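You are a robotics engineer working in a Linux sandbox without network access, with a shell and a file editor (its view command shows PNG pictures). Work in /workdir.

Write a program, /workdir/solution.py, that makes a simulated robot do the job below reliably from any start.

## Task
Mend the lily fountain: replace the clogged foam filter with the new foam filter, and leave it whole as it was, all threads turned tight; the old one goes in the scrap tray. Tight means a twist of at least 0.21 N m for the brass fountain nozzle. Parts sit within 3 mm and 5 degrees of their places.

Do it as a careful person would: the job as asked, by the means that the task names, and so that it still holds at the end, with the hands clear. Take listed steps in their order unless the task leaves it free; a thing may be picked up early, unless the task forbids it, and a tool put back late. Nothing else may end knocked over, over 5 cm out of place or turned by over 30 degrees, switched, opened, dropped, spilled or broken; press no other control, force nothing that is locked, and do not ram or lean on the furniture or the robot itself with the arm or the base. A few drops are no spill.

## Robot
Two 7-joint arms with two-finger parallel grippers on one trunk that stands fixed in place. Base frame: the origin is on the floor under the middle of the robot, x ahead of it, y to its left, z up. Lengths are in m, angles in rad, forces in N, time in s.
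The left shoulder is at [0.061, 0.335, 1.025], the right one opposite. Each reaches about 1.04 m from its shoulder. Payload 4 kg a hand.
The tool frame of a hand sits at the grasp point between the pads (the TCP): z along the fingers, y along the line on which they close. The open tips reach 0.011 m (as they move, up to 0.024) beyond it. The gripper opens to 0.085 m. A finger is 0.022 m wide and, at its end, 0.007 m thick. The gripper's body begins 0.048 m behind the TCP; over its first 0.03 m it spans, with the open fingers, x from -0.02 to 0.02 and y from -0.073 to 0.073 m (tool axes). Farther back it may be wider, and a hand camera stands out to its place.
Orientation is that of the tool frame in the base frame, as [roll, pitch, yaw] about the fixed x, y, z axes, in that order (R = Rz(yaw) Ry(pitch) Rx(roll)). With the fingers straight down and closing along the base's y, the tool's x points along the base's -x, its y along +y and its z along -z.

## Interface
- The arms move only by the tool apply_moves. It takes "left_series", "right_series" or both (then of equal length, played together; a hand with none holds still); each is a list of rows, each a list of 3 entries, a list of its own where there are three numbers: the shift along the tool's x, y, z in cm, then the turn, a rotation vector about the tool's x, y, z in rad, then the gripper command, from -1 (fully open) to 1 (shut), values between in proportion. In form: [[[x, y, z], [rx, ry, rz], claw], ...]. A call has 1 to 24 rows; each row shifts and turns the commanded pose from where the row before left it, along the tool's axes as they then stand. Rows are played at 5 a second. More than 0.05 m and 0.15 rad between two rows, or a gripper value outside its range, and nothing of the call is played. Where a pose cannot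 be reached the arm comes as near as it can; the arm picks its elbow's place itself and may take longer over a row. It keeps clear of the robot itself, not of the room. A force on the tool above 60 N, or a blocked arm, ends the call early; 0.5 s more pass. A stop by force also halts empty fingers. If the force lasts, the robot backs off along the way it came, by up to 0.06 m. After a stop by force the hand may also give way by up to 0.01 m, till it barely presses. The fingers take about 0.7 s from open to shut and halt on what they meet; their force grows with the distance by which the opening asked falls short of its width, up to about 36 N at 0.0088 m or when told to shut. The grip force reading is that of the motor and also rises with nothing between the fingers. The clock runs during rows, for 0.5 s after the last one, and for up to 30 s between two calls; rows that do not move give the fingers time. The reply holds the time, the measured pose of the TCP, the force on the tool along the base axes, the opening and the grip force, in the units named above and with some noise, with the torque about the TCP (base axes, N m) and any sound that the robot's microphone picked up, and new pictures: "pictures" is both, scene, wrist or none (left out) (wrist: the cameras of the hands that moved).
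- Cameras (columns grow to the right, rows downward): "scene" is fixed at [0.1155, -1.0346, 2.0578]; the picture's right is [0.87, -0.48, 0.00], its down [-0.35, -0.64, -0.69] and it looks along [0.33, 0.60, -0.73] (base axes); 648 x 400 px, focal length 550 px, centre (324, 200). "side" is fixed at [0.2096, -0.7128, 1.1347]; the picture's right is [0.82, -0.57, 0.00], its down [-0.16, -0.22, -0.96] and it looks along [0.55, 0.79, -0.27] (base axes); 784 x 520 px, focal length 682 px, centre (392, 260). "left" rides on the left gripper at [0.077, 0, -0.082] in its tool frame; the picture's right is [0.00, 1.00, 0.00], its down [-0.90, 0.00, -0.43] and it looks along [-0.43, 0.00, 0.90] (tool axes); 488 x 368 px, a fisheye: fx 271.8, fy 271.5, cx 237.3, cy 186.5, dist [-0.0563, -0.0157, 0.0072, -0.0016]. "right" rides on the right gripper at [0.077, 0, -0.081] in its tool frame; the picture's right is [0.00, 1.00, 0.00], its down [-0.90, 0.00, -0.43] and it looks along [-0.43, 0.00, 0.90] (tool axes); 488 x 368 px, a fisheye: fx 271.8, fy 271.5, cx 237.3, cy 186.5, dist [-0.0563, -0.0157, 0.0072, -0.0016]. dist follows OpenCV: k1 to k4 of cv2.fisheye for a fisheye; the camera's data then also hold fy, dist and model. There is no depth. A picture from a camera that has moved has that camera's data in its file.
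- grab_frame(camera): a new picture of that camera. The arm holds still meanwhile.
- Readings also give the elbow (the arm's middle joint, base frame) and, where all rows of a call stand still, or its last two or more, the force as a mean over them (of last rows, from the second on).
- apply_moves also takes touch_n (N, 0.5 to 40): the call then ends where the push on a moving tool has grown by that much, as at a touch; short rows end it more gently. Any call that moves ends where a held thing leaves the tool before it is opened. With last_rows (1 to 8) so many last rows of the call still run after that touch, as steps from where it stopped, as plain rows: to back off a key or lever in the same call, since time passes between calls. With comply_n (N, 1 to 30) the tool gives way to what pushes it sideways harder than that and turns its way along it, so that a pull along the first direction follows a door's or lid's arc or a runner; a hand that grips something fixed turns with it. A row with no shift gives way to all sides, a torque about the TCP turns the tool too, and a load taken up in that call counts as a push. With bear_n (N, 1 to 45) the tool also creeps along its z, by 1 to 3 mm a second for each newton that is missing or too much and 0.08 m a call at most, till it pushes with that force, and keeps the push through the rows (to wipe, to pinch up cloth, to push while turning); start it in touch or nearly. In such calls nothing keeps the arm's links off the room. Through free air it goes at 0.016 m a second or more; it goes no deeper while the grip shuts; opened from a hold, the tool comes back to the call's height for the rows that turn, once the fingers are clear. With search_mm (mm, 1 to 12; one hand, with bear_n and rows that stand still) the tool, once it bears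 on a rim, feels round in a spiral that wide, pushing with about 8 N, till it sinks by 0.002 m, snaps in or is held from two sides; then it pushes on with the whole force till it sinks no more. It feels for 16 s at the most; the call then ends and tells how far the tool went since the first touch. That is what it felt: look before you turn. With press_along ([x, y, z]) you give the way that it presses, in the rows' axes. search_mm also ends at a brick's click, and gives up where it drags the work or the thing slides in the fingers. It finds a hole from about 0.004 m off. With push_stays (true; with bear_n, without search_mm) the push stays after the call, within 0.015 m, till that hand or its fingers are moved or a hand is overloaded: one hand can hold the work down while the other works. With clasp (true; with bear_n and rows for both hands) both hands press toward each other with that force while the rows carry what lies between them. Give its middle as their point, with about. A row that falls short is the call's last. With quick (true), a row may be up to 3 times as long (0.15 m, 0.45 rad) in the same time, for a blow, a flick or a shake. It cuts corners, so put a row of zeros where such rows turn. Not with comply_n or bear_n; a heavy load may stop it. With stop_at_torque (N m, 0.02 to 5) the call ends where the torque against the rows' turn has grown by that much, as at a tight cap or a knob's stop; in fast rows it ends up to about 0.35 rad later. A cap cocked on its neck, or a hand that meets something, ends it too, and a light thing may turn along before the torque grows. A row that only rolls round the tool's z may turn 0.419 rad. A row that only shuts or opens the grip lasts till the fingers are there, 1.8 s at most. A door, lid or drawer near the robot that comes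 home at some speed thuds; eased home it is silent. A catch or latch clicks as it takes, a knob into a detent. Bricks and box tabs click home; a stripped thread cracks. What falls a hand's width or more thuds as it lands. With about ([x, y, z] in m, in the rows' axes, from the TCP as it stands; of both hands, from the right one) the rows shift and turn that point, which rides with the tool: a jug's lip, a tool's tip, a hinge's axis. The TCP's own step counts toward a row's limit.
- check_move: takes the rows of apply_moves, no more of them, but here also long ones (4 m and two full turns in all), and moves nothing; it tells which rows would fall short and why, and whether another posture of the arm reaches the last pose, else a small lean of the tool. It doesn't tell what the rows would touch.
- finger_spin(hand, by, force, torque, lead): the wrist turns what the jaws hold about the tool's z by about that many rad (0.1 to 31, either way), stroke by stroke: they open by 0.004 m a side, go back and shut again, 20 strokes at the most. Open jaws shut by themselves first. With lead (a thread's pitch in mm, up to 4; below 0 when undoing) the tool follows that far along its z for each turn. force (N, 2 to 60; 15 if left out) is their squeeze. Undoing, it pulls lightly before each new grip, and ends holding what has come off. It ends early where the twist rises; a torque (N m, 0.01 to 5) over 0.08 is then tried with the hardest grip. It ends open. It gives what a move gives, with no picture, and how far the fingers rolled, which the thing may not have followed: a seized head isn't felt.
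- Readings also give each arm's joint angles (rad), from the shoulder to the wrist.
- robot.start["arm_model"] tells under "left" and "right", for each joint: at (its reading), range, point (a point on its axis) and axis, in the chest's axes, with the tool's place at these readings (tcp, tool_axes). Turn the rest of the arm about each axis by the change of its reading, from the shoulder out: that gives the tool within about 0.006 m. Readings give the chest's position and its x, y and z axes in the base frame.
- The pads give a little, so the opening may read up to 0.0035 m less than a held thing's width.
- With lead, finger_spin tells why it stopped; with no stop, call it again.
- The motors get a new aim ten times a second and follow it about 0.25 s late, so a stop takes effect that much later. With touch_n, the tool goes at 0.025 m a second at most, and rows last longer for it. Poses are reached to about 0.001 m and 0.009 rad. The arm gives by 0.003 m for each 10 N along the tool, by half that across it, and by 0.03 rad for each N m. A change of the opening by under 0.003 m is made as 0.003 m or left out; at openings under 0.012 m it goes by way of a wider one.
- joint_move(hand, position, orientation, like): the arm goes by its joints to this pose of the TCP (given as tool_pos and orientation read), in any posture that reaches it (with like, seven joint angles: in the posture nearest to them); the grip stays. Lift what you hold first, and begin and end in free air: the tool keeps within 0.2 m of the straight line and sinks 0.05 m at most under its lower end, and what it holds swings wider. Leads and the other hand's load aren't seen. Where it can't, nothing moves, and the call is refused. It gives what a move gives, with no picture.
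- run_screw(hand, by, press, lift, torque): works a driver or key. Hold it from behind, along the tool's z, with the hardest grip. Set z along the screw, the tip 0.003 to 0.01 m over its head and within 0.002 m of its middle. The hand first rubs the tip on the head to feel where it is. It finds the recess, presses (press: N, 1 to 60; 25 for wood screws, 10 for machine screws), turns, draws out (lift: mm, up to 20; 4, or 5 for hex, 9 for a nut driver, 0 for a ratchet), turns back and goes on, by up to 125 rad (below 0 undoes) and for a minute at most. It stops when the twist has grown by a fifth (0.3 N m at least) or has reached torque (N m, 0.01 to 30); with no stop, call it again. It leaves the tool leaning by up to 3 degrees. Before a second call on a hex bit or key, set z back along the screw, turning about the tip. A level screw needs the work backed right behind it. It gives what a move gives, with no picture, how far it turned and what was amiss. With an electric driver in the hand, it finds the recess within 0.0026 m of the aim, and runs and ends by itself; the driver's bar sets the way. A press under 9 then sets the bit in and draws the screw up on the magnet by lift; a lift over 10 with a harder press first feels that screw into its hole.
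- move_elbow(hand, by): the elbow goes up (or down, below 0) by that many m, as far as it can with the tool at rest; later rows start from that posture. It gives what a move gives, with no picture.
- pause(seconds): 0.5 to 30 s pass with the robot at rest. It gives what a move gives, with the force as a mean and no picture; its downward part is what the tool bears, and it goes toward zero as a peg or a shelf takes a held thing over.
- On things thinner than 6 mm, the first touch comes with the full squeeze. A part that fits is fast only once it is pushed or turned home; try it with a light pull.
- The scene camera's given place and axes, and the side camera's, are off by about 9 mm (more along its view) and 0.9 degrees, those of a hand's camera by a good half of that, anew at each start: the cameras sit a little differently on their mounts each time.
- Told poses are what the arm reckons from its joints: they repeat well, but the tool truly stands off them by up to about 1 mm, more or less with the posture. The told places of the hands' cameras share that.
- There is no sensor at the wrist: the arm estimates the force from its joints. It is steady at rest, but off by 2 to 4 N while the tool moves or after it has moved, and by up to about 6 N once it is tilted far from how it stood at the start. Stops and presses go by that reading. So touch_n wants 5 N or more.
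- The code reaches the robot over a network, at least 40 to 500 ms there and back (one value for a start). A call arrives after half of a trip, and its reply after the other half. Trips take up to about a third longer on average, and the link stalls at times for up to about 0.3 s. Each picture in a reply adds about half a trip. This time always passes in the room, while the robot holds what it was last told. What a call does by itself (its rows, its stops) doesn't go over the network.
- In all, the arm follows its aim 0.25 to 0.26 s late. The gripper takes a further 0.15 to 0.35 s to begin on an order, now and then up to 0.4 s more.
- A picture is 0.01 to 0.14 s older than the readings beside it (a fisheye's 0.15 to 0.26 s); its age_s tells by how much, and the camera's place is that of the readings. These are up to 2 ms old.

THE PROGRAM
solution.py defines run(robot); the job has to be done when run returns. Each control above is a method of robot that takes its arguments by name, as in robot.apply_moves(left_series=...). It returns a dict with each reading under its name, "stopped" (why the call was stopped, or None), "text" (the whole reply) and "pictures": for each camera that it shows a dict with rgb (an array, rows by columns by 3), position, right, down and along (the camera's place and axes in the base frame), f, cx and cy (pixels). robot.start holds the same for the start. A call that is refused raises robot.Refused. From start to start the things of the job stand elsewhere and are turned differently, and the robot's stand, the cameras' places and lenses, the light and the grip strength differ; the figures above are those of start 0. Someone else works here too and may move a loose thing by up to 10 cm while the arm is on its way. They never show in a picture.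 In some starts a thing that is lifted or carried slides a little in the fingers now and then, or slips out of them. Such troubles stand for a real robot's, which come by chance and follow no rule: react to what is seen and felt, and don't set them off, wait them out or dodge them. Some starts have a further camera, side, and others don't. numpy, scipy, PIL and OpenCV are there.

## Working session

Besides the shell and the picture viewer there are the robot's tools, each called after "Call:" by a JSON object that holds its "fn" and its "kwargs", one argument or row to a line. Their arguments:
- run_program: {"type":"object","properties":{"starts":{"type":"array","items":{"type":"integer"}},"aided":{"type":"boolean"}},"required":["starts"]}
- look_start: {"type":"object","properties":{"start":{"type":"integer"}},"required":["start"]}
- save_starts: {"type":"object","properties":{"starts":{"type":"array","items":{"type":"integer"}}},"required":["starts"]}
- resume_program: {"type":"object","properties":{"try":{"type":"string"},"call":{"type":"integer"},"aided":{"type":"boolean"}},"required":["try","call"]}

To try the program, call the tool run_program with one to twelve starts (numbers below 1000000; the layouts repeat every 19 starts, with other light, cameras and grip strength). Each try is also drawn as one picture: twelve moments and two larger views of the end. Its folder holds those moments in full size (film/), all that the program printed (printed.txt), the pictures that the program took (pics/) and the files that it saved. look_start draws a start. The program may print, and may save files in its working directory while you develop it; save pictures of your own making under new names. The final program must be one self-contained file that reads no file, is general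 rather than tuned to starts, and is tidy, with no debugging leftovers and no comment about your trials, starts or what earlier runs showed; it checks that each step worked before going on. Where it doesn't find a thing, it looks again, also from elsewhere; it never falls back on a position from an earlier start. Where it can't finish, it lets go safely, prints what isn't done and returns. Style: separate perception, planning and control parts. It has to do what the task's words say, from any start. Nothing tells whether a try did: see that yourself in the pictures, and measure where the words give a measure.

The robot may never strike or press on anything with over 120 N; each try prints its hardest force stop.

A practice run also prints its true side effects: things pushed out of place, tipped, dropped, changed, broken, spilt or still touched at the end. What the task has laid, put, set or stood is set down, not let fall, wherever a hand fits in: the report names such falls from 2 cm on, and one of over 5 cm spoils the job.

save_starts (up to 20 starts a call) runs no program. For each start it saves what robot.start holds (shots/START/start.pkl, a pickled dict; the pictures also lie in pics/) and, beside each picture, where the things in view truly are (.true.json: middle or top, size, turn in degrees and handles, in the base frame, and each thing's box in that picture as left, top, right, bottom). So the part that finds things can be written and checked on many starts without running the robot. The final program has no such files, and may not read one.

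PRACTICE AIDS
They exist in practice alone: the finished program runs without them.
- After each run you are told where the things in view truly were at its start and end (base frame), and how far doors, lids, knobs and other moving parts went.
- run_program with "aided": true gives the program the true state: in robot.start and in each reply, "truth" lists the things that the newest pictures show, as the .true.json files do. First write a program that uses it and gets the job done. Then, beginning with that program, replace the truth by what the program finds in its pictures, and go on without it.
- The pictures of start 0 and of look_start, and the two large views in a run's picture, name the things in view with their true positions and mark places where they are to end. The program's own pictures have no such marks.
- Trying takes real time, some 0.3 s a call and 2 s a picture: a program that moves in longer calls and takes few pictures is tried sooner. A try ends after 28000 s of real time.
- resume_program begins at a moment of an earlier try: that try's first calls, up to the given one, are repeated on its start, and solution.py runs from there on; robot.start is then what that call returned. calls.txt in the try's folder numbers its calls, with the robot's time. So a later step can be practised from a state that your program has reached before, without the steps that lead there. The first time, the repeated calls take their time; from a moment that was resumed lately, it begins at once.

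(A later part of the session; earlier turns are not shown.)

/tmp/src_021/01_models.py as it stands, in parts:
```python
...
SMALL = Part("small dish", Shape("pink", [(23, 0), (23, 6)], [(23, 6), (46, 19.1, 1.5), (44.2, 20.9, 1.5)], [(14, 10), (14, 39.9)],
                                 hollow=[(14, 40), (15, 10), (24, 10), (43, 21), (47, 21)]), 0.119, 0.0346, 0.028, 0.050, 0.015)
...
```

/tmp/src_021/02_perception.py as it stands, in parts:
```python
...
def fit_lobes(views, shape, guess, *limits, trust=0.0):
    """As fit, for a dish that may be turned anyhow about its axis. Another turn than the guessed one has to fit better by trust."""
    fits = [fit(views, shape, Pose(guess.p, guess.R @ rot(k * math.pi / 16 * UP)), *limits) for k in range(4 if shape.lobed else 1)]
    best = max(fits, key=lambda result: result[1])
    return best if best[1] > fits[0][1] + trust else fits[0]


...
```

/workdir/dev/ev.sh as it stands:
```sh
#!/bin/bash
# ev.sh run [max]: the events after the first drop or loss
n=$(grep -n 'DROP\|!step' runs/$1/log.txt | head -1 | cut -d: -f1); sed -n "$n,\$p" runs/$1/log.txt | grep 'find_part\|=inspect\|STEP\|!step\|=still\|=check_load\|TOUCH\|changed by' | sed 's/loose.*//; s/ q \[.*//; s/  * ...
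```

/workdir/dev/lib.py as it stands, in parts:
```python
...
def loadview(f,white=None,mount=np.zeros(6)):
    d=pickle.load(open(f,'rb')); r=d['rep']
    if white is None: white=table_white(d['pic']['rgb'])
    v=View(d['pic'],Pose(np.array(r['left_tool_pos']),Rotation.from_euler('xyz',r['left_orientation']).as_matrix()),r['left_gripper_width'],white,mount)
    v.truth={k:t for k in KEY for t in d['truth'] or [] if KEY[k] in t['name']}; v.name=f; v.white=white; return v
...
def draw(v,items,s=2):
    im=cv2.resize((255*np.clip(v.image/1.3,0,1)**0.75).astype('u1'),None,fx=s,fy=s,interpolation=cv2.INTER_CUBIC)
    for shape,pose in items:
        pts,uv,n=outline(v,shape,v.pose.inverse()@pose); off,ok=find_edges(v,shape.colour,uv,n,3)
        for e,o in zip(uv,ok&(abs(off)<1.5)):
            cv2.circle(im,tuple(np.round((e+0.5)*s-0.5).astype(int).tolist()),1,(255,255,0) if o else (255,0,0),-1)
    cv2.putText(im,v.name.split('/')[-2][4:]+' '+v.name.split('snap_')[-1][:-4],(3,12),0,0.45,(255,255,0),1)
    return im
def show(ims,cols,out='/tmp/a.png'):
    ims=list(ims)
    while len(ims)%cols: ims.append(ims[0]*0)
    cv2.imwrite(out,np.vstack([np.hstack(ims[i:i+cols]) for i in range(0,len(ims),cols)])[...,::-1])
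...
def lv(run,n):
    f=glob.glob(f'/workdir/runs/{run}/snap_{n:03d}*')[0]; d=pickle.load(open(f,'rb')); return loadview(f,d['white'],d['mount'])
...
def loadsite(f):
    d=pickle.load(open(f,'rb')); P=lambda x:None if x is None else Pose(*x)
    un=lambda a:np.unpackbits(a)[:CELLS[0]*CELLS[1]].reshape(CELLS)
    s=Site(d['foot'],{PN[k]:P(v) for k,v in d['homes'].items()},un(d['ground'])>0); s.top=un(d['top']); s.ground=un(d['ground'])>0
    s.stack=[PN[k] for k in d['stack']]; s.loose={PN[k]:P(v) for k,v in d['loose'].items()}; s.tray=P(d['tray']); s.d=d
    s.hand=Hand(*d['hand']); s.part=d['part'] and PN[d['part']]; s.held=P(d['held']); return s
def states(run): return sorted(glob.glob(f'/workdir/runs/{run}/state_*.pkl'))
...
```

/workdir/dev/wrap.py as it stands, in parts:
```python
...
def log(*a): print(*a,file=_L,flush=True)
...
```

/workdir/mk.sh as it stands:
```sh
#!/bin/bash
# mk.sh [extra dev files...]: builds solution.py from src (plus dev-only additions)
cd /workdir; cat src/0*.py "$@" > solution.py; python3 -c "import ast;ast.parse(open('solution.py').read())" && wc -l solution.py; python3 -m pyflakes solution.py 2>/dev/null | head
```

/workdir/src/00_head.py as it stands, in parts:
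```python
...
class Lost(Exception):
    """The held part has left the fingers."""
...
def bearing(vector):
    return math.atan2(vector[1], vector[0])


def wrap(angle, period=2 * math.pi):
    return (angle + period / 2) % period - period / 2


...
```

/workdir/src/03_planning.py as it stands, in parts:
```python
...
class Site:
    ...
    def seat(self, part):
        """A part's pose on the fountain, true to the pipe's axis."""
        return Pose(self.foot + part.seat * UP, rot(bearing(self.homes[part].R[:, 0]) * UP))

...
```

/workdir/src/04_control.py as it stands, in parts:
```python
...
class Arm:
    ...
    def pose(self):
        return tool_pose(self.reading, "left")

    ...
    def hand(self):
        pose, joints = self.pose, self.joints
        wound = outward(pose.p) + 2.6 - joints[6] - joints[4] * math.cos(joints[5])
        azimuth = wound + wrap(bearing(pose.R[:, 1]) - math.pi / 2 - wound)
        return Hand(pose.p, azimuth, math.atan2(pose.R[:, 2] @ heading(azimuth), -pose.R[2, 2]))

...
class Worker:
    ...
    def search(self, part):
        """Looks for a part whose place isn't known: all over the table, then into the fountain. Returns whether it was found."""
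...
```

Call:
{"fn": "run_program", "kwargs": {
  "starts": [10,5,16,11],
  "aided": true
}}

```text
start 10: the program ran to its end; ended at 684 s after 394 calls; force stops 0; side effects: none; picture: runs/024_start10/film.png
truly, at the start (base frame, m): fountain basin middle [0.655, 0.171, 0.826], turned -102.0 degrees; new foam filter middle [0.664, 0.346, 0.752], turned 112.0 degrees; pump cover middle [0.655, 0.171, 0.785], turned -102.0 degrees; large lily dish middle [0.655, 0.171, 0.836], turned -102.0 degrees; small lily dish middle [0.655, 0.171, 0.879], turned -102.0 degrees; brass fountain nozzle middle [0.655, 0.171, 0.916], turned -102.0 degrees; scrap top [0.545, -0.106, 0.744], turned -103.0 degrees; scrap tray middle [0.545, -0.106, 0.751], turned -103.0 degrees
truly, at the end (base frame, m): fountain basin middle [0.655, 0.171, 0.826], turned -102.0 degrees; new foam filter middle [0.654, 0.171, 0.768], turned 90.0 degrees; pump cover middle [0.654, 0.171, 0.785], turned -102.0 degrees; large lily dish middle [0.654, 0.171, 0.836], turned -101.0 degrees; small lily dish middle [0.655, 0.171, 0.879], turned -101.0 degrees; brass fountain nozzle middle [0.655, 0.171, 0.916], turned 86.0 degrees; clogged foam filter middle [0.545, -0.105, 0.756], turned -128.0 degrees; scrap top [0.545, -0.106, 0.744], turned -103.0 degrees; scrap tray middle [0.545, -0.106, 0.751], turned -103.0 degrees
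The fountain is mended and the clogged filter is in the scrap tray.

start 5: the program ran to its end; ended at 756 s after 436 calls; force stops 0; side effects: none; picture: runs/024_start5/film.png
truly, at the start (base frame, m): fountain basin middle [0.562, 0.024, 0.826], turned -127.0 degrees; new foam filter middle [0.563, 0.263, 0.752], turned -62.0 degrees; pump cover middle [0.562, 0.024, 0.785], turned -127.0 degrees; large lily dish middle [0.562, 0.024, 0.836], turned -127.0 degrees; small lily dish middle [0.562, 0.024, 0.879], turned -127.0 degrees; brass fountain nozzle middle [0.562, 0.024, 0.916], turned -127.0 degrees; scrap top [0.661, -0.262, 0.744], turned -81.0 degrees
truly, at the end (base frame, m): fountain basin middle [0.562, 0.025, 0.826], turned -127.0 degrees; new foam filter middle [0.561, 0.025, 0.768], turned -83.0 degrees; pump cover middle [0.561, 0.025, 0.785], turned -127.0 degrees; large lily dish middle [0.562, 0.025, 0.836], turned -127.0 degrees; small lily dish middle [0.562, 0.025, 0.879], turned -127.0 degrees; brass fountain nozzle middle [0.562, 0.025, 0.916], turned 151.0 degrees; clogged foam filter middle [0.66, -0.26, 0.756], turned -140.0 degrees; scrap top [0.662, -0.262, 0.744], turned -81.0 degrees
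The large dish has slipped out of the fingers.
The fountain is mended and the clogged filter is in the scrap tray.

start 16: the program ran to its end; ended at 747 s after 437 calls; force stops 0; side effects: none; picture: runs/024_start16/film.png
truly, at the start (base frame, m): fountain basin middle [0.499, 0.042, 0.826], turned -81.0 degrees; new foam filter middle [0.445, 0.299, 0.752], turned 89.0 degrees; pump cover middle [0.499, 0.042, 0.785], turned -81.0 degrees; large lily dish middle [0.499, 0.042, 0.836], turned -81.0 degrees; small lily dish middle [0.499, 0.042, 0.879], turned -81.0 degrees; brass fountain nozzle middle [0.499, 0.042, 0.916], turned -81.0 degrees; scrap top [0.533, -0.21, 0.744], turned -119.0 degrees; lily fountain leaflet middle [0.75, 0.031, 0.873], turned -89.0 degrees; scrap tray middle [0.533, -0.21, 0.751], turned -119.0 degrees
truly, at the end (base frame, m): fountain basin middle [0.499, 0.042, 0.826], turned -81.0 degrees; new foam filter middle [0.499, 0.042, 0.768], turned 37.0 degrees; pump cover middle [0.499, 0.042, 0.785], turned -81.0 degrees; large lily dish middle [0.499, 0.042, 0.836], turned -81.0 degrees; small lily dish middle [0.499, 0.042, 0.879], turned -82.0 degrees; brass fountain nozzle middle [0.499, 0.042, 0.916], turned -29.0 degrees; clogged foam filter middle [0.529, -0.208, 0.756], turned -97.0 degrees; scrap top [0.533, -0.21, 0.744], turned -119.0 degrees; lily fountain leaflet middle [0.75, 0.031, 0.873], turned -89.0 degrees
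The new filter has slipped out of the fingers.
The fountain is mended and the clogged filter is in the scrap tray.

start 11: the program ran to its end; ended at 687 s after 400 calls; force stops 0; side effects: none; picture: runs/024_start11/film.png
truly, at the start (base frame, m): fountain basin middle [0.582, 0.135, 0.826], turned -37.0 degrees; new foam filter middle [0.618, 0.365, 0.752], turned 109.0 degrees; pump cover middle [0.582, 0.135, 0.785], turned -37.0 degrees; large lily dish middle [0.582, 0.135, 0.836], turned -37.0 degrees; small lily dish middle [0.582, 0.135, 0.879], turned -37.0 degrees; brass fountain nozzle middle [0.582, 0.135, 0.916], turned -37.0 degrees; scrap top [0.652, -0.115, 0.744], turned -104.0 degrees; scrap tray middle [0.652, -0.115, 0.751], turned -104.0 degrees
truly, at the end (base frame, m): fountain basin middle [0.582, 0.135, 0.826], turned -37.0 degrees; new foam filter middle [0.581, 0.134, 0.768], turned 82.0 degrees; pump cover middle [0.581, 0.134, 0.785], turned -37.0 degrees; large lily dish middle [0.582, 0.134, 0.836], turned -38.0 degrees; small lily dish middle [0.582, 0.134, 0.879], turned -37.0 degrees; brass fountain nozzle middle [0.582, 0.135, 0.916], turned 63.0 degrees; clogged foam filter middle [0.651, -0.113, 0.756], turned -54.0 degrees; scrap top [0.652, -0.115, 0.744], turned -104.0 degrees
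The fountain is mended and the clogged filter is in the scrap tray.
```

```bash
cd /workdir; for k in 10 5 16 11; do echo "== $k"; grep -h 'DROP\|no spot\|=inspect\|find_part in [si][en]\|!step' runs/024_start$k/log.txt | sed 's/np.float64//g; s/  */ /g' | cut -c1-170; done
```

```text
== 10
no spot
 find_part in search: [([512.0, 96.0, 739.0], 0.02, 0.79), ([523.0, 41.0, 830.0], 0.66, 0.19), ([540.0, 1.0, 780.0], 0.97, 0.18)]
 find_part in inspect: [([511.0, 96.0, 740.0], 0.02, 0.78), ([483.0, 146.0, 888.0], 0.29, 0.12), ([504.0, 43.0, 838.0], 1.47, 0.09)]
 =inspect pump cover True guess err [ 1.3 1.5 -1.7] lean 1/0 final err [ 1.3 1.5 -0. ] lean 1/0
== 5
DROP parked [0.7 0.2 0.7]
 find_part in search: [([742.0, 165.0, 740.0], 0.05, 0.67), ([688.0, 114.0, 744.0], 0.69, 0.29), ([556.0, 38.0, 914.0], 0.57, 0.18)]
 find_part in inspect: [([743.0, 165.0, 739.0], 0.01, 0.65), ([755.0, 118.0, 873.0], 1.24, 0.11), ([709.0, 165.0, 863.0], 1.36, 0.08)]
 =inspect nozzle True guess err [ 0. 0.8 -0.1] lean 3/0 final err [-0.3 1.1 -1. ] lean 1/0
 !step Lost('the part has left the fingers')
 find_part in search: [([659.0, 278.0, 744.0], 0.21, 0.96)]
 find_part in inspect: [([660.0, 278.0, 745.0], 0.21, 0.93)]
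 =inspect large dish True guess err [-0.4 0.7 -0.8] lean 12/12 final err [ 0.7 0.8 -0.7] lean 12/12
== 16
DROP parked [0.7 0.3 0.7]
 find_part in search: [([652.0, 294.0, 739.0], 0.02, 1.0), ([610.0, 73.0, 908.0], 0.93, 0.12), ([583.0, -62.0, 921.0], 1.47, 0.12)]
 find_part in inspect: [([651.0, 295.0, 740.0], 0.0, 0.96), ([622.0, 240.0, 868.0], 1.26, 0.08)]
 =inspect small dish True guess err [ 0.6 -0.1 -1. ] lean 1/0 final err [ 0.5 0.4 -0.4] lean 0/0
 !step Lost('the part has left the fingers')
 find_part in search: [([447.0, 300.0, 740.0], 0.04, 0.99)]
 find_part in inspect: [([446.0, 300.0, 740.0], 0.01, 0.99)]
 =inspect new filter True guess err [0.3 0. 0.1] lean 3/0 final err [ 0.2 0.5 -0.2] lean 1/0
== 11
DROP parked [0.9 0.3 0.7]
 find_part in search: [([887.0, 270.0, 740.0], 0.01, 1.0), ([569.0, 123.0, 781.0], 1.25, 0.24), ([565.0, 210.0, 783.0], 1.97, 0.18)]
 find_part in inspect: [([889.0, 270.0, 739.0], 0.0, 0.93)]
 =inspect pump cover True guess err [-2.7 -1.1 -0.2] lean 0/0 final err [-0.7 -0.8 -1.2] lean 0/0
 find_part in search: [([832.0, 256.0, 739.0], 0.0, 0.97), ([765.0, 202.0, 788.0], 1.08, 0.49), ([691.0, 258.0, 852.0], 1.18, 0.26)]
 find_part in inspect: [([833.0, 256.0, 738.0], 0.01, 0.97)]
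 =inspect large dish True guess err [-2.2 -0.3 -0.8] lean 0/0 final err [-0.9 -0.6 -1.5] lean 0/0
```

```bash
cd /workdir; echo '{}' > dev/drops.json; ./mk.sh dev/wrap.py
```

```text
1945 solution.py
```

Call:
{"fn": "run_program", "kwargs": {
  "starts": [324,325,326,327,328,329,330,331,332,333,334,335]
}}

```text
start 324: the program ran to its end; ended at 644 s after 394 calls; force stops 0; side effects: none; picture: runs/025_start324/film.png
truly, at the start (base frame, m): fountain basin middle [0.634, 0.161, 0.826], turned -126.0 degrees; new foam filter middle [0.676, 0.371, 0.752], turned 122.0 degrees; pump cover middle [0.634, 0.161, 0.785], turned -126.0 degrees; large lily dish middle [0.634, 0.161, 0.836], turned -126.0 degrees; small lily dish middle [0.634, 0.161, 0.879], turned -126.0 degrees; brass fountain nozzle middle [0.634, 0.161, 0.916], turned -126.0 degrees; scrap top [0.611, -0.083, 0.744], turned -106.0 degrees; scrap tray middle [0.611, -0.083, 0.751], turned -106.0 degrees
truly, at the end (base frame, m): fountain basin middle [0.634, 0.161, 0.826], turned -126.0 degrees; new foam filter middle [0.634, 0.16, 0.768], turned 103.0 degrees; pump cover middle [0.634, 0.161, 0.785], turned -132.0 degrees; large lily dish middle [0.633, 0.16, 0.836], turned -125.0 degrees; small lily dish middle [0.634, 0.161, 0.879], turned -129.0 degrees; brass fountain nozzle middle [0.634, 0.161, 0.916], turned 50.0 degrees; clogged foam filter middle [0.611, -0.083, 0.756], turned -146.0 degrees; scrap top [0.611, -0.083, 0.744], turned -106.0 degrees; scrap tray middle [0.611, -0.083, 0.751], turned -106.0 degrees
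The fountain is mended and the clogged filter is in the scrap tray.

start 325: the program ran to its end; ended at 640 s after 382 calls; force stops 0; side effects: none; picture: runs/025_start325/film.png
truly, at the start (base frame, m): fountain basin middle [0.732, 0.145, 0.826], turned -88.0 degrees; new foam filter middle [0.564, 0.368, 0.752], turned 5.0 degrees; pump cover middle [0.732, 0.145, 0.785], turned -88.0 degrees; large lily dish middle [0.732, 0.145, 0.836], turned -88.0 degrees; small lily dish middle [0.732, 0.145, 0.879], turned -88.0 degrees; brass fountain nozzle middle [0.732, 0.145, 0.916], turned -88.0 degrees; scrap top [0.738, -0.079, 0.744], turned -92.0 degrees
truly, at the end (base frame, m): fountain basin middle [0.732, 0.145, 0.826], turned -88.0 degrees; new foam filter middle [0.731, 0.145, 0.768], turned -11.0 degrees; pump cover middle [0.733, 0.146, 0.785], turned -83.0 degrees; large lily dish middle [0.733, 0.145, 0.836], turned -88.0 degrees; small lily dish middle [0.732, 0.145, 0.879], turned -88.0 degrees; brass fountain nozzle middle [0.732, 0.145, 0.916], turned 31.0 degrees; clogged foam filter middle [0.736, -0.079, 0.756], turned -103.0 degrees; scrap top [0.738, -0.079, 0.744], turned -92.0 degrees
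The fountain is mended and the clogged filter is in the scrap tray.

start 326: the program ran to its end; ended at 629 s after 371 calls; force stops 0; side effects: none; picture: runs/025_start326/film.png
truly, at the start (base frame, m): fountain basin middle [0.712, 0.136, 0.826], turned -60.0 degrees; new foam filter middle [0.707, 0.409, 0.752], turned -63.0 degrees; pump cover middle [0.712, 0.136, 0.785], turned -60.0 degrees; large lily dish middle [0.712, 0.136, 0.836], turned -60.0 degrees; small lily dish middle [0.712, 0.136, 0.879], turned -60.0 degrees; brass fountain nozzle middle [0.712, 0.136, 0.916], turned -60.0 degrees; scrap top [0.794, -0.12, 0.744], turned -127.0 degrees
truly, at the end (base frame, m): fountain basin middle [0.712, 0.136, 0.826], turned -60.0 degrees; new foam filter middle [0.71, 0.136, 0.768], turned -93.0 degrees; pump cover middle [0.712, 0.136, 0.785], turned -60.0 degrees; large lily dish middle [0.712, 0.136, 0.836], turned -61.0 degrees; small lily dish middle [0.712, 0.135, 0.879], turned -60.0 degrees; brass fountain nozzle middle [0.712, 0.136, 0.916], turned 24.0 degrees; clogged foam filter middle [0.792, -0.118, 0.756], turned -78.0 degrees; scrap top [0.794, -0.12, 0.744], turned -127.0 degrees
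The fountain is mended and the clogged filter is in the scrap tray.

start 327: the program ran to its end; ended at 579 s after 363 calls; force stops 0; side effects: none; picture: runs/025_start327/film.png
truly, at the start (base frame, m): fountain basin middle [0.579, 0.007, 0.826], turned -86.0 degrees; new foam filter middle [0.464, 0.182, 0.752], turned -88.0 degrees; pump cover middle [0.579, 0.007, 0.785], turned -86.0 degrees; large lily dish middle [0.579, 0.007, 0.836], turned -86.0 degrees; small lily dish middle [0.579, 0.007, 0.879], turned -86.0 degrees; brass fountain nozzle middle [0.579, 0.007, 0.916], turned -86.0 degrees; scrap top [0.576, -0.212, 0.744], turned -92.0 degrees; scrap tray middle [0.576, -0.212, 0.751], turned -92.0 degrees
truly, at the end (base frame, m): fountain basin middle [0.579, 0.007, 0.826], turned -86.0 degrees; new foam filter middle [0.579, 0.007, 0.768], turned -112.0 degrees; pump cover middle [0.579, 0.007, 0.785], turned -84.0 degrees; large lily dish middle [0.579, 0.007, 0.836], turned -86.0 degrees; small lily dish middle [0.579, 0.006, 0.879], turned -85.0 degrees; brass fountain nozzle middle [0.579, 0.007, 0.916], turned 96.0 degrees; clogged foam filter middle [0.576, -0.21, 0.756], turned -99.0 degrees; scrap top [0.576, -0.212, 0.744], turned -92.0 degrees
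The fountain is mended and the clogged filter is in the scrap tray.

start 328: the program ran to its end; ended at 567 s after 376 calls; force stops 0; side effects: none; picture: runs/025_start328/film.png
truly, at the start (base frame, m): fountain basin middle [0.562, 0.024, 0.826], turned -127.0 degrees; new foam filter middle [0.563, 0.263, 0.752], turned -62.0 degrees; pump cover middle [0.562, 0.024, 0.785], turned -127.0 degrees; large lily dish middle [0.562, 0.024, 0.836], turned -127.0 degrees; small lily dish middle [0.562, 0.024, 0.879], turned -127.0 degrees; brass fountain nozzle middle [0.562, 0.024, 0.916], turned -127.0 degrees; scrap top [0.661, -0.262, 0.744], turned -81.0 degrees; scrap tray middle [0.661, -0.262, 0.751], turned -81.0 degrees
truly, at the end (base frame, m): fountain basin middle [0.562, 0.025, 0.826], turned -127.0 degrees; new foam filter middle [0.561, 0.025, 0.768], turned -83.0 degrees; pump cover middle [0.561, 0.025, 0.785], turned -127.0 degrees; large lily dish middle [0.561, 0.025, 0.836], turned -127.0 degrees; small lily dish middle [0.562, 0.025, 0.879], turned -151.0 degrees; brass fountain nozzle middle [0.562, 0.025, 0.916], turned 33.0 degrees; clogged foam filter middle [0.66, -0.262, 0.756], turned -140.0 degrees; scrap top [0.661, -0.262, 0.744], turned -81.0 degrees
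The fountain is mended and the clogged filter is in the scrap tray.

start 329: the program ran to its end; ended at 742 s after 472 calls; force stops 0; side effects: none; picture: runs/025_start329/film.png
truly, at the start (base frame, m): fountain basin middle [0.719, 0.105, 0.826], turned -90.0 degrees; new foam filter middle [0.691, 0.277, 0.752], turned -129.0 degrees; pump cover middle [0.719, 0.105, 0.785], turned -90.0 degrees; large lily dish middle [0.719, 0.105, 0.836], turned -90.0 degrees; small lily dish middle [0.719, 0.105, 0.879], turned -90.0 degrees; brass fountain nozzle middle [0.719, 0.105, 0.916], turned -90.0 degrees; scrap top [0.611, -0.104, 0.744], turned -75.0 degrees; scrap tray middle [0.611, -0.104, 0.751], turned -75.0 degrees
truly, at the end (base frame, m): fountain basin middle [0.719, 0.105, 0.826], turned -90.0 degrees; new foam filter middle [0.719, 0.105, 0.768], turned -130.0 degrees; pump cover middle [0.718, 0.105, 0.785], turned -90.0 degrees; large lily dish middle [0.719, 0.105, 0.836], turned -90.0 degrees; small lily dish middle [0.719, 0.104, 0.879], turned -134.0 degrees; brass fountain nozzle middle [0.719, 0.105, 0.916], turned 19.0 degrees; clogged foam filter middle [0.619, -0.103, 0.756], turned -110.0 degrees; scrap top [0.611, -0.104, 0.744], turned -75.0 degrees; scrap tray middle [0.611, -0.104, 0.751], turned -75.0 degrees
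Trying again: the fingers don't get round the new filter.
The small dish has slipped out of the fingers.
The fountain is mended and the clogged filter is in the scrap tray.

start 330: the program ran to its end; ended at 620 s after 400 calls; force stops 0; side effects: none; picture: runs/025_start330/film.png
truly, at the start (base frame, m): fountain basin middle [0.581, 0.164, 0.826], turned -98.0 degrees; new foam filter middle [0.631, 0.357, 0.752], turned -43.0 degrees; pump cover middle [0.581, 0.164, 0.785], turned -98.0 degrees; large lily dish middle [0.581, 0.164, 0.836], turned -98.0 degrees; small lily dish middle [0.581, 0.164, 0.879], turned -98.0 degrees; brass fountain nozzle middle [0.581, 0.164, 0.916], turned -98.0 degrees; scrap top [0.562, -0.159, 0.744], turned -88.0 degrees; scrap tray middle [0.562, -0.159, 0.751], turned -88.0 degrees
truly, at the end (base frame, m): fountain basin middle [0.581, 0.164, 0.826], turned -98.0 degrees; new foam filter middle [0.58, 0.163, 0.768], turned -67.0 degrees; pump cover middle [0.58, 0.163, 0.785], turned -98.0 degrees; large lily dish middle [0.581, 0.163, 0.836], turned -97.0 degrees; small lily dish middle [0.581, 0.163, 0.879], turned -100.0 degrees; brass fountain nozzle middle [0.581, 0.164, 0.916], turned 27.0 degrees; clogged foam filter middle [0.564, -0.157, 0.756], turned -124.0 degrees; scrap top [0.562, -0.159, 0.744], turned -88.0 degrees
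The fountain is mended and the clogged filter is in the scrap tray.

start 331: the program ran to its end; ended at 602 s after 361 calls; force stops 0; side effects: none; picture: runs/025_start331/film.png
truly, at the start (base frame, m): fountain basin middle [0.535, 0.114, 0.826], turned -80.0 degrees; new foam filter middle [0.592, 0.412, 0.752], turned -14.0 degrees; pump cover middle [0.535, 0.114, 0.785], turned -80.0 degrees; large lily dish middle [0.535, 0.114, 0.836], turned -80.0 degrees; small lily dish middle [0.535, 0.114, 0.879], turned -80.0 degrees; brass fountain nozzle middle [0.535, 0.114, 0.916], turned -80.0 degrees; scrap top [0.502, -0.114, 0.744], turned -80.0 degrees; scrap tray middle [0.502, -0.114, 0.751], turned -80.0 degrees
truly, at the end (base frame, m): fountain basin middle [0.535, 0.114, 0.826], turned -80.0 degrees; new foam filter middle [0.535, 0.113, 0.768], turned -45.0 degrees; pump cover middle [0.535, 0.114, 0.785], turned -79.0 degrees; large lily dish middle [0.536, 0.114, 0.836], turned -79.0 degrees; small lily dish middle [0.536, 0.114, 0.879], turned -79.0 degrees; brass fountain nozzle middle [0.535, 0.114, 0.916], turned -23.0 degrees; clogged foam filter middle [0.502, -0.112, 0.756], turned -100.0 degrees; scrap top [0.502, -0.114, 0.744], turned -80.0 degrees; scrap tray middle [0.502, -0.114, 0.751], turned -80.0 degrees
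The fountain is mended and the clogged filter is in the scrap tray.

start 332: the program ran to its end; ended at 662 s after 363 calls; force stops 0; side effects: none; picture: runs/025_start332/film.png
truly, at the start (base frame, m): fountain basin middle [0.692, 0.1, 0.826], turned -71.0 degrees; new foam filter middle [0.583, 0.311, 0.752], turned 49.0 degrees; pump cover middle [0.692, 0.1, 0.785], turned -71.0 degrees; large lily dish middle [0.692, 0.1, 0.836], turned -71.0 degrees; small lily dish middle [0.692, 0.1, 0.879], turned -71.0 degrees; brass fountain nozzle middle [0.692, 0.1, 0.916], turned -71.0 degrees; scrap top [0.723, -0.137, 0.744], turned -87.0 degrees
truly, at the end (base frame, m): fountain basin middle [0.692, 0.1, 0.826], turned -71.0 degrees; new foam filter middle [0.691, 0.1, 0.768], turned 25.0 degrees; pump cover middle [0.693, 0.101, 0.785], turned -67.0 degrees; large lily dish middle [0.692, 0.1, 0.836], turned -71.0 degrees; small lily dish middle [0.692, 0.101, 0.879], turned -77.0 degrees; brass fountain nozzle middle [0.692, 0.1, 0.916], turned -45.0 degrees; clogged foam filter middle [0.721, -0.137, 0.756], turned -86.0 degrees; scrap top [0.723, -0.137, 0.744], turned -87.0 degrees
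The fountain is mended and the clogged filter is in the scrap tray.

start 333: the program ran to its end; ended at 710 s after 425 calls; force stops 0; side effects: none; picture: runs/025_start333/film.png
truly, at the start (base frame, m): fountain basin middle [0.655, 0.17, 0.826], turned -102.0 degrees; new foam filter middle [0.664, 0.345, 0.752], turned 112.0 degrees; pump cover middle [0.655, 0.17, 0.785], turned -102.0 degrees; large lily dish middle [0.655, 0.17, 0.836], turned -102.0 degrees; small lily dish middle [0.655, 0.17, 0.879], turned -102.0 degrees; brass fountain nozzle middle [0.655, 0.17, 0.916], turned -102.0 degrees; scrap top [0.545, -0.106, 0.744], turned -103.0 degrees; scrap tray middle [0.545, -0.106, 0.751], turned -103.0 degrees
truly, at the end (base frame, m): fountain basin middle [0.655, 0.171, 0.826], turned -102.0 degrees; new foam filter middle [0.654, 0.171, 0.768], turned 91.0 degrees; pump cover middle [0.654, 0.171, 0.785], turned -101.0 degrees; large lily dish middle [0.655, 0.171, 0.836], turned -101.0 degrees; small lily dish middle [0.655, 0.17, 0.879], turned -101.0 degrees; brass fountain nozzle middle [0.655, 0.171, 0.916], turned 95.0 degrees; clogged foam filter middle [0.545, -0.106, 0.756], turned -128.0 degrees; scrap top [0.545, -0.106, 0.744], turned -103.0 degrees; scrap tray middle [0.545, -0.106, 0.751], turned -103.0 degrees
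The fountain is mended and the clogged filter is in the scrap tray.

start 334: the program ran to its end; ended at 748 s after 447 calls; force stops 0; side effects: none; picture: runs/025_start334/film.png
truly, at the start (base frame, m): fountain basin middle [0.582, 0.135, 0.826], turned -38.0 degrees; new foam filter middle [0.618, 0.365, 0.752], turned 109.0 degrees; pump cover middle [0.582, 0.135, 0.785], turned -38.0 degrees; large lily dish middle [0.582, 0.135, 0.836], turned -38.0 degrees; small lily dish middle [0.582, 0.135, 0.879], turned -38.0 degrees; brass fountain nozzle middle [0.582, 0.135, 0.916], turned -38.0 degrees; scrap top [0.652, -0.116, 0.744], turned -104.0 degrees
truly, at the end (base frame, m): fountain basin middle [0.582, 0.135, 0.826], turned -38.0 degrees; new foam filter middle [0.581, 0.136, 0.768], turned 50.0 degrees; pump cover middle [0.582, 0.135, 0.785], turned -36.0 degrees; large lily dish middle [0.583, 0.135, 0.836], turned -37.0 degrees; small lily dish middle [0.581, 0.135, 0.879], turned -36.0 degrees; brass fountain nozzle middle [0.582, 0.135, 0.916], turned 82.0 degrees; clogged foam filter middle [0.649, -0.116, 0.756], turned -54.0 degrees; scrap top [0.652, -0.116, 0.744], turned -104.0 degrees
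The new filter has slipped out of the fingers.
The fountain is mended and the clogged filter is in the scrap tray.

start 335: the program ran to its end; ended at 655 s after 379 calls; force stops 0; side effects: none; picture: runs/025_start335/film.png
truly, at the start (base frame, m): fountain basin middle [0.58, 0.153, 0.826], turned -104.0 degrees; new foam filter middle [0.473, 0.38, 0.752], turned 167.0 degrees; pump cover middle [0.58, 0.153, 0.785], turned -104.0 degrees; large lily dish middle [0.58, 0.153, 0.836], turned -104.0 degrees; small lily dish middle [0.58, 0.153, 0.879], turned -104.0 degrees; brass fountain nozzle middle [0.58, 0.153, 0.916], turned -104.0 degrees; scrap top [0.561, -0.118, 0.744], turned -94.0 degrees; scrap tray middle [0.561, -0.118, 0.751], turned -94.0 degrees
truly, at the end (base frame, m): fountain basin middle [0.58, 0.153, 0.826], turned -104.0 degrees; new foam filter middle [0.58, 0.152, 0.768], turned 113.0 degrees; pump cover middle [0.581, 0.153, 0.785], turned -102.0 degrees; large lily dish middle [0.581, 0.153, 0.836], turned -104.0 degrees; small lily dish middle [0.58, 0.153, 0.879], turned -101.0 degrees; brass fountain nozzle middle [0.58, 0.153, 0.916], turned -7.0 degrees; clogged foam filter middle [0.562, -0.117, 0.756], turned -124.0 degrees; scrap top [0.561, -0.118, 0.744], turned -94.0 degrees; scrap tray middle [0.561, -0.118, 0.751], turned -94.0 degrees
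The fountain is mended and the clogged filter is in the scrap tray.
```

```bash
cd /workdir; n=$(grep -n '!step' runs/025_start329/log.txt | head -1 | cut -d: -f1); sed -n "$((n-9)),$((n))p" runs/025_start329/log.txt | grep -v snap | sed 's/ q \[.*\] / /; s/  */ /g' | cut -c1-190; dev/ev.sh 025_start329 12 | grep 'find_part\|!step' | cut -c1-120; export OMP_NUM_THREADS=1; cat > /tmp/v.py <<'E'
exec(open('dev/lib.py').read())
run='025_start328'
for f in states(run):
    s=loadsite(f); y=lambda p:round(math.degrees(wrap(bearing(p.R[:,0]),math.pi/4)),1)
    print(f[-7:-4],'home',y(s.homes[SMALL]),'loose',s.loose.get(SMALL) and y(s.loose[SMALL]),'held',s.part==SMALL and y(s.hand.pose@s.held),end=' | ')
s=loadsite(states(run)[-1]); print()
for f in sorted(glob.glob(f'runs/{run}/snap_*'))[-14:]:
    v=loadview(f,s.d['white'],s.d['mount']); p,u=fit_lobes([v],SMALL.shape,s.seat(SMALL),0.002); print(f.split('snap_')[1][:-9],y(p),round(u,2),end=' | ')
E
python3 /tmp/v.py
```

```text
 =step STEP call 176 hold None stack [] loose {'new f': [690.0, 277.0, 740.0], 'nozzl': [580.0, 180.0, 739.0], 'small': [739.0, -80.0, 739.0], 'large': [740.0, 420.0, 739.0], 'pump ': [560.0
#177 291s pick_up>grip 1 [0.6232, -0.1036, 0.9234] F [-1.5, 0.2, 0.5] w 0.07 0.0 
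#178 295s travel>follow 18 [0.6836, 0.2775, 0.8266] F [0.3, 1.0, -0.3] w 0.07 0.0 
 =record new filter [691.4 277.4 739.6] 
 =still_there new filter True 
#181 298s creep>follow 3 12 [0.687, 0.277, 0.7953] F [-1.1, 1.0, -0.9] w 0.07 0.0 
#182 300s lower>shift 8 7 [0.6888, 0.2771, 0.7757] F [-0.2, 1.3, -0.6] w 0.07 0.0 stopped in row 8 : the force on the tool changed by as much as was asked; the commanded pose now lies on the
#183 302s pick_up>shift 3 [0.6868, 0.2772, 0.8365] F [-0.3, 1.9, -1.5] w 0.07 0.1 
 !step Failure("the fingers don't get round the new filter")
 !step Failure("the fingers don't get round the new filter")
 find_part in search: [([654.0, 329.0, 740.0], 0.02, 1.0)]
 find_part in inspect: [([654.0, 328.0, 740.0], 0.02, 1.0)]
019 home 7.8 loose None held False | 068 home 7.8 loose None held False | 077 home 7.8 loose None held False | 093 home 7.8 loose None held 7.9 | 102 home 7.8 loose 19.7 held False | 113 home 7.8 loose 19.7 held False | 122 home 7.8 loose 19.7 held False | 135 home 7.8 loose 19.7 held False | 144 home 7.8 loose 19.7 held False | 154 home 7.8 loose 19.7 held False | 171 home 7.8 loose 19.7 held False | 184 home 7.8 loose 19.7 held False | 198 home 7.8 loose 19.7 held False | 210 home 7.8 loose 19.7 held False | 224 home 7.8 loose 19.7 held False | 236 home 7.8 loose 19.7 held False | 251 home 7.8 loose 19.7 held False | 262 home 7.8 loose None held 17.0 | 277 home 7.8 loose None held False | 289 home 7.8 loose None held False | 296 home 7.8 loose None held False | 375 home 7.8 loose None held False | 
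058_check_load 7.8 0.0 | 059_check_load 10.5 0.87 | 060_nozzle_rise -15.9 0.78 | 061_nozzle_rise -16.0 0.81 | 062_nozzle_rise -16.0 0.79 | 063_nozzle_rise -16.2 0.78 | 064_nozzle_rise -16.2 0.81 | 065_nozzle_rise -16.1 0.8 | 066_nozzle_rise -16.2 0.76 | 067_nozzle_rise -16.3 0.78 | 068_nozzle_rise -16.0 0.74 | 069_nozzle_rise -16.4 0.86 | 070_nozzle_rise -16.1 0.76 | 071_nozzle_rise -16.2 0.74 | 
```

```bash
cd /workdir; n=$(grep -n 'snap 59 ' runs/025_start328/log.txt | cut -d: -f1); sed -n "$((n-3)),$((n+24))p" runs/025_start328/log.txt | sed 's/ q \[.*\] / /; s/  */ /g' | cut -c1-150; export OMP_NUM_THREADS=1; cat > /tmp/v.py <<'E'
exec(open('dev/lib.py').read())
show([draw(lv('025_start328',n),[],1) for n in (55,59,60,61)],4)
E
python3 /tmp/v.py
```

```text
 =check_load nozzle held [ 1. 0.2 24. ] tilt 0.01 
 =step STEP call 289 hold nozzle stack ['new f', 'pump ', 'large', 'small'] loose {'clogg': [662.0, -263.0, 740.0]}
#290 432s travel>follow 19 [0.5617, 0.0238, 0.9404] F [-0.6, 2.3, -0.1] w 0.028 38.8 
 snap 59 check_load
 fit in near: sup 0.79 d [ 0.1 -0.2 0.4]
 =check_load nozzle held [ 0.9 0. 23.6] tilt 0.02 
 fit in fountain_stayed: sup 0.85 d [0.5 0.2 0. ]
 =fountain_stayed True 
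#293 434s creep>follow 1 12 [0.5628, 0.0248, 0.9388] F [1.4, 2.2, -1.2] w 0.028 38.7 
#294 435s creep>follow 1 12 [0.5623, 0.0243, 0.9399] F [0.6, 0.1, -0.8] w 0.028 38.6 
#295 437s lower>shift 5 6 [0.5621, 0.0244, 0.9266] F [-0.1, 1.4, 2.0] w 0.028 39.1 stopped in row 5 : the force on the tool changed by as much as was 
#296 438s let_go>grip 1 [0.5621, 0.0244, 0.9266] F [0.0, 1.3, 1.9] w 0.0368 0.0 
 =step STEP call 296 hold None stack ['new f', 'pump ', 'large', 'small', 'nozzl'] loose {'clogg': [662.0, -263.0, 740.0]}
#297 438s creep>follow 1 12 [0.5621, 0.0244, 0.9266] F [-0.1, 1.5, 1.9] w 0.0368 0.0 
#298 441s wind>roll 6 [0.5612, 0.0228, 0.9278] F [-1.4, 1.0, 0.1] w 0.0368 0.0 
 snap 60 nozzle_rise
#301 446s wind>roll 9 [0.5616, 0.0235, 0.9271] F [1.3, 2.0, 1.4] w 0.0368 0.0 
 snap 61 nozzle_rise
 fit in nozzle_rise: sup 0.56 d [-0.2 -0. 3.9]
 =nozzle_rise 3.9 None None
#304 448s creep>follow 1 12 [0.5626, 0.0246, 0.927] F [1.3, 2.1, 0.0] w 0.0368 0.1 
#305 449s creep>follow 1 12 [0.5611, 0.0239, 0.9272] F [0.2, 2.9, -0.9] w 0.0368 0.0 
#306 450s creep>follow 1 12 [0.5623, 0.0246, 0.927] F [-0.4, 1.7, 0.3] w 0.0368 0.1 
#307 451s screw_tight>grip 1 [0.5622, 0.0245, 0.927] F [-0.6, 1.8, 0.7] w 0.0276 39.0 
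#308 456s wind>roll 13 0.25 [0.5619, 0.0244, 0.9258] F [-1.3, 1.3, 1.0] w 0.0276 39.2 
#309 457s screw_tight>grip 1 [0.562, 0.0244, 0.9259] F [-1.2, 2.3, 1.0] w 0.0376 0.1 
#310 458s wind>roll 3 [0.562, 0.0246, 0.9261] F [0.6, 1.5, -1.0] w 0.0376 0.1 
 snap 62 nozzle_rise
```

View /tmp/a.png

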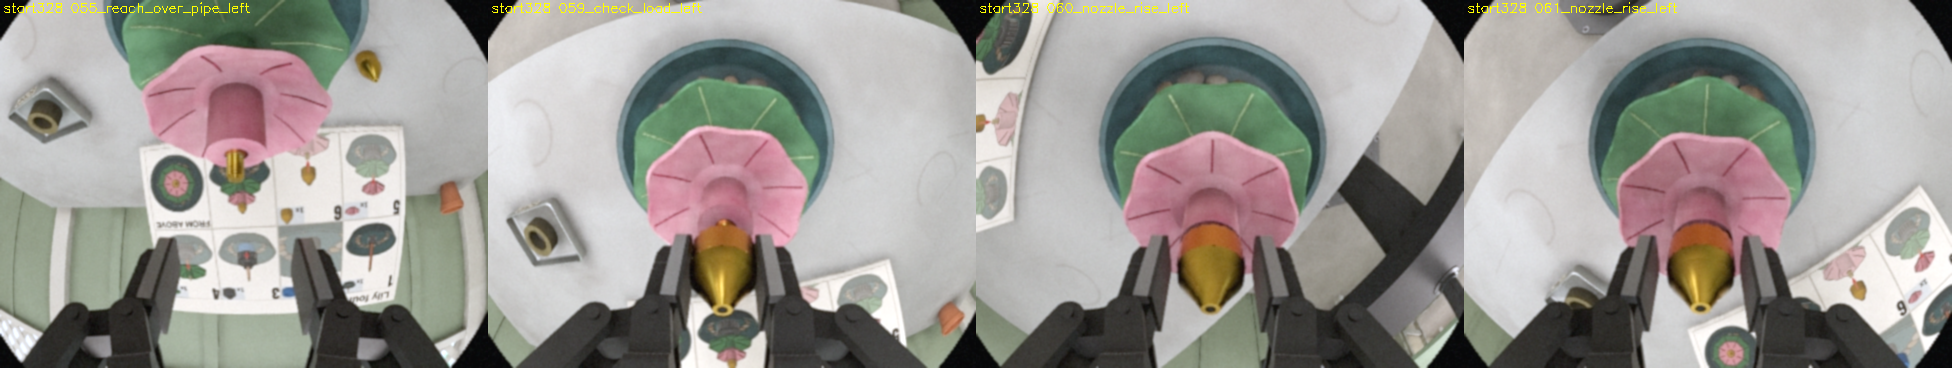

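```bash
cd /workdir; python3 - <<'E'
import glob,re
for f in sorted(glob.glob('runs/0[12]*/log.txt')):
    if int(f[5:8])<12: continue
    L=open(f).read().split('\n')
    for i,l in enumerate(L):
        if '!step Lost(\'' in l:
            c=next(x for x in L[i::-1] if x.startswith('#')); m=re.match(r'#\d+ \d+s (\S+).*?\[([^\]]*)\]',c)
            if any('DROP {' in x for x in L[max(0,i-8):i]): continue
            r=next((x for x in L[i:i+60] if 'find_part in inspect' in x),''); n=next((x for x in L[i:i+70] if '=inspect' in x),'')
            q=re.search(r'\(\[([^\]]*)\], ([\d.]+)',r)
            print(f[6:8]+f[14:-8],n.split()[1] if n else '?',m.group(1),'z',m.group(2).split(',')[2],'->',q and (q.group(1).split(',')[2],q.group(2)))
E
```

```text
19301 new pick_up>shift z  0.785 -> (' 740.0', '0.01')
19310 pump lift>shift z  0.8944 -> (' 756.0', '0.02')
19310 pump lift>shift z  0.8521 -> (' 755.0', '0.01')
2021 small lift>shift z  0.9319 -> (' 859.0', '0.01')
2021 pump pick_up>shift z  0.8607 -> (' 772.0', '0.48')
2032 large lift>shift z  0.9464 -> (' 813.0', '0.0')
2221 new travel>follow z  0.8187 -> (' 740.0', '0.02')
2416 new pick_up>shift z  0.7799 -> (' 740.0', '0.01')
245 large travel>follow z  0.8478 -> (' 745.0', '0.21')
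25329 small travel>follow z  0.8673 -> (' 739.0', '0.01')
```

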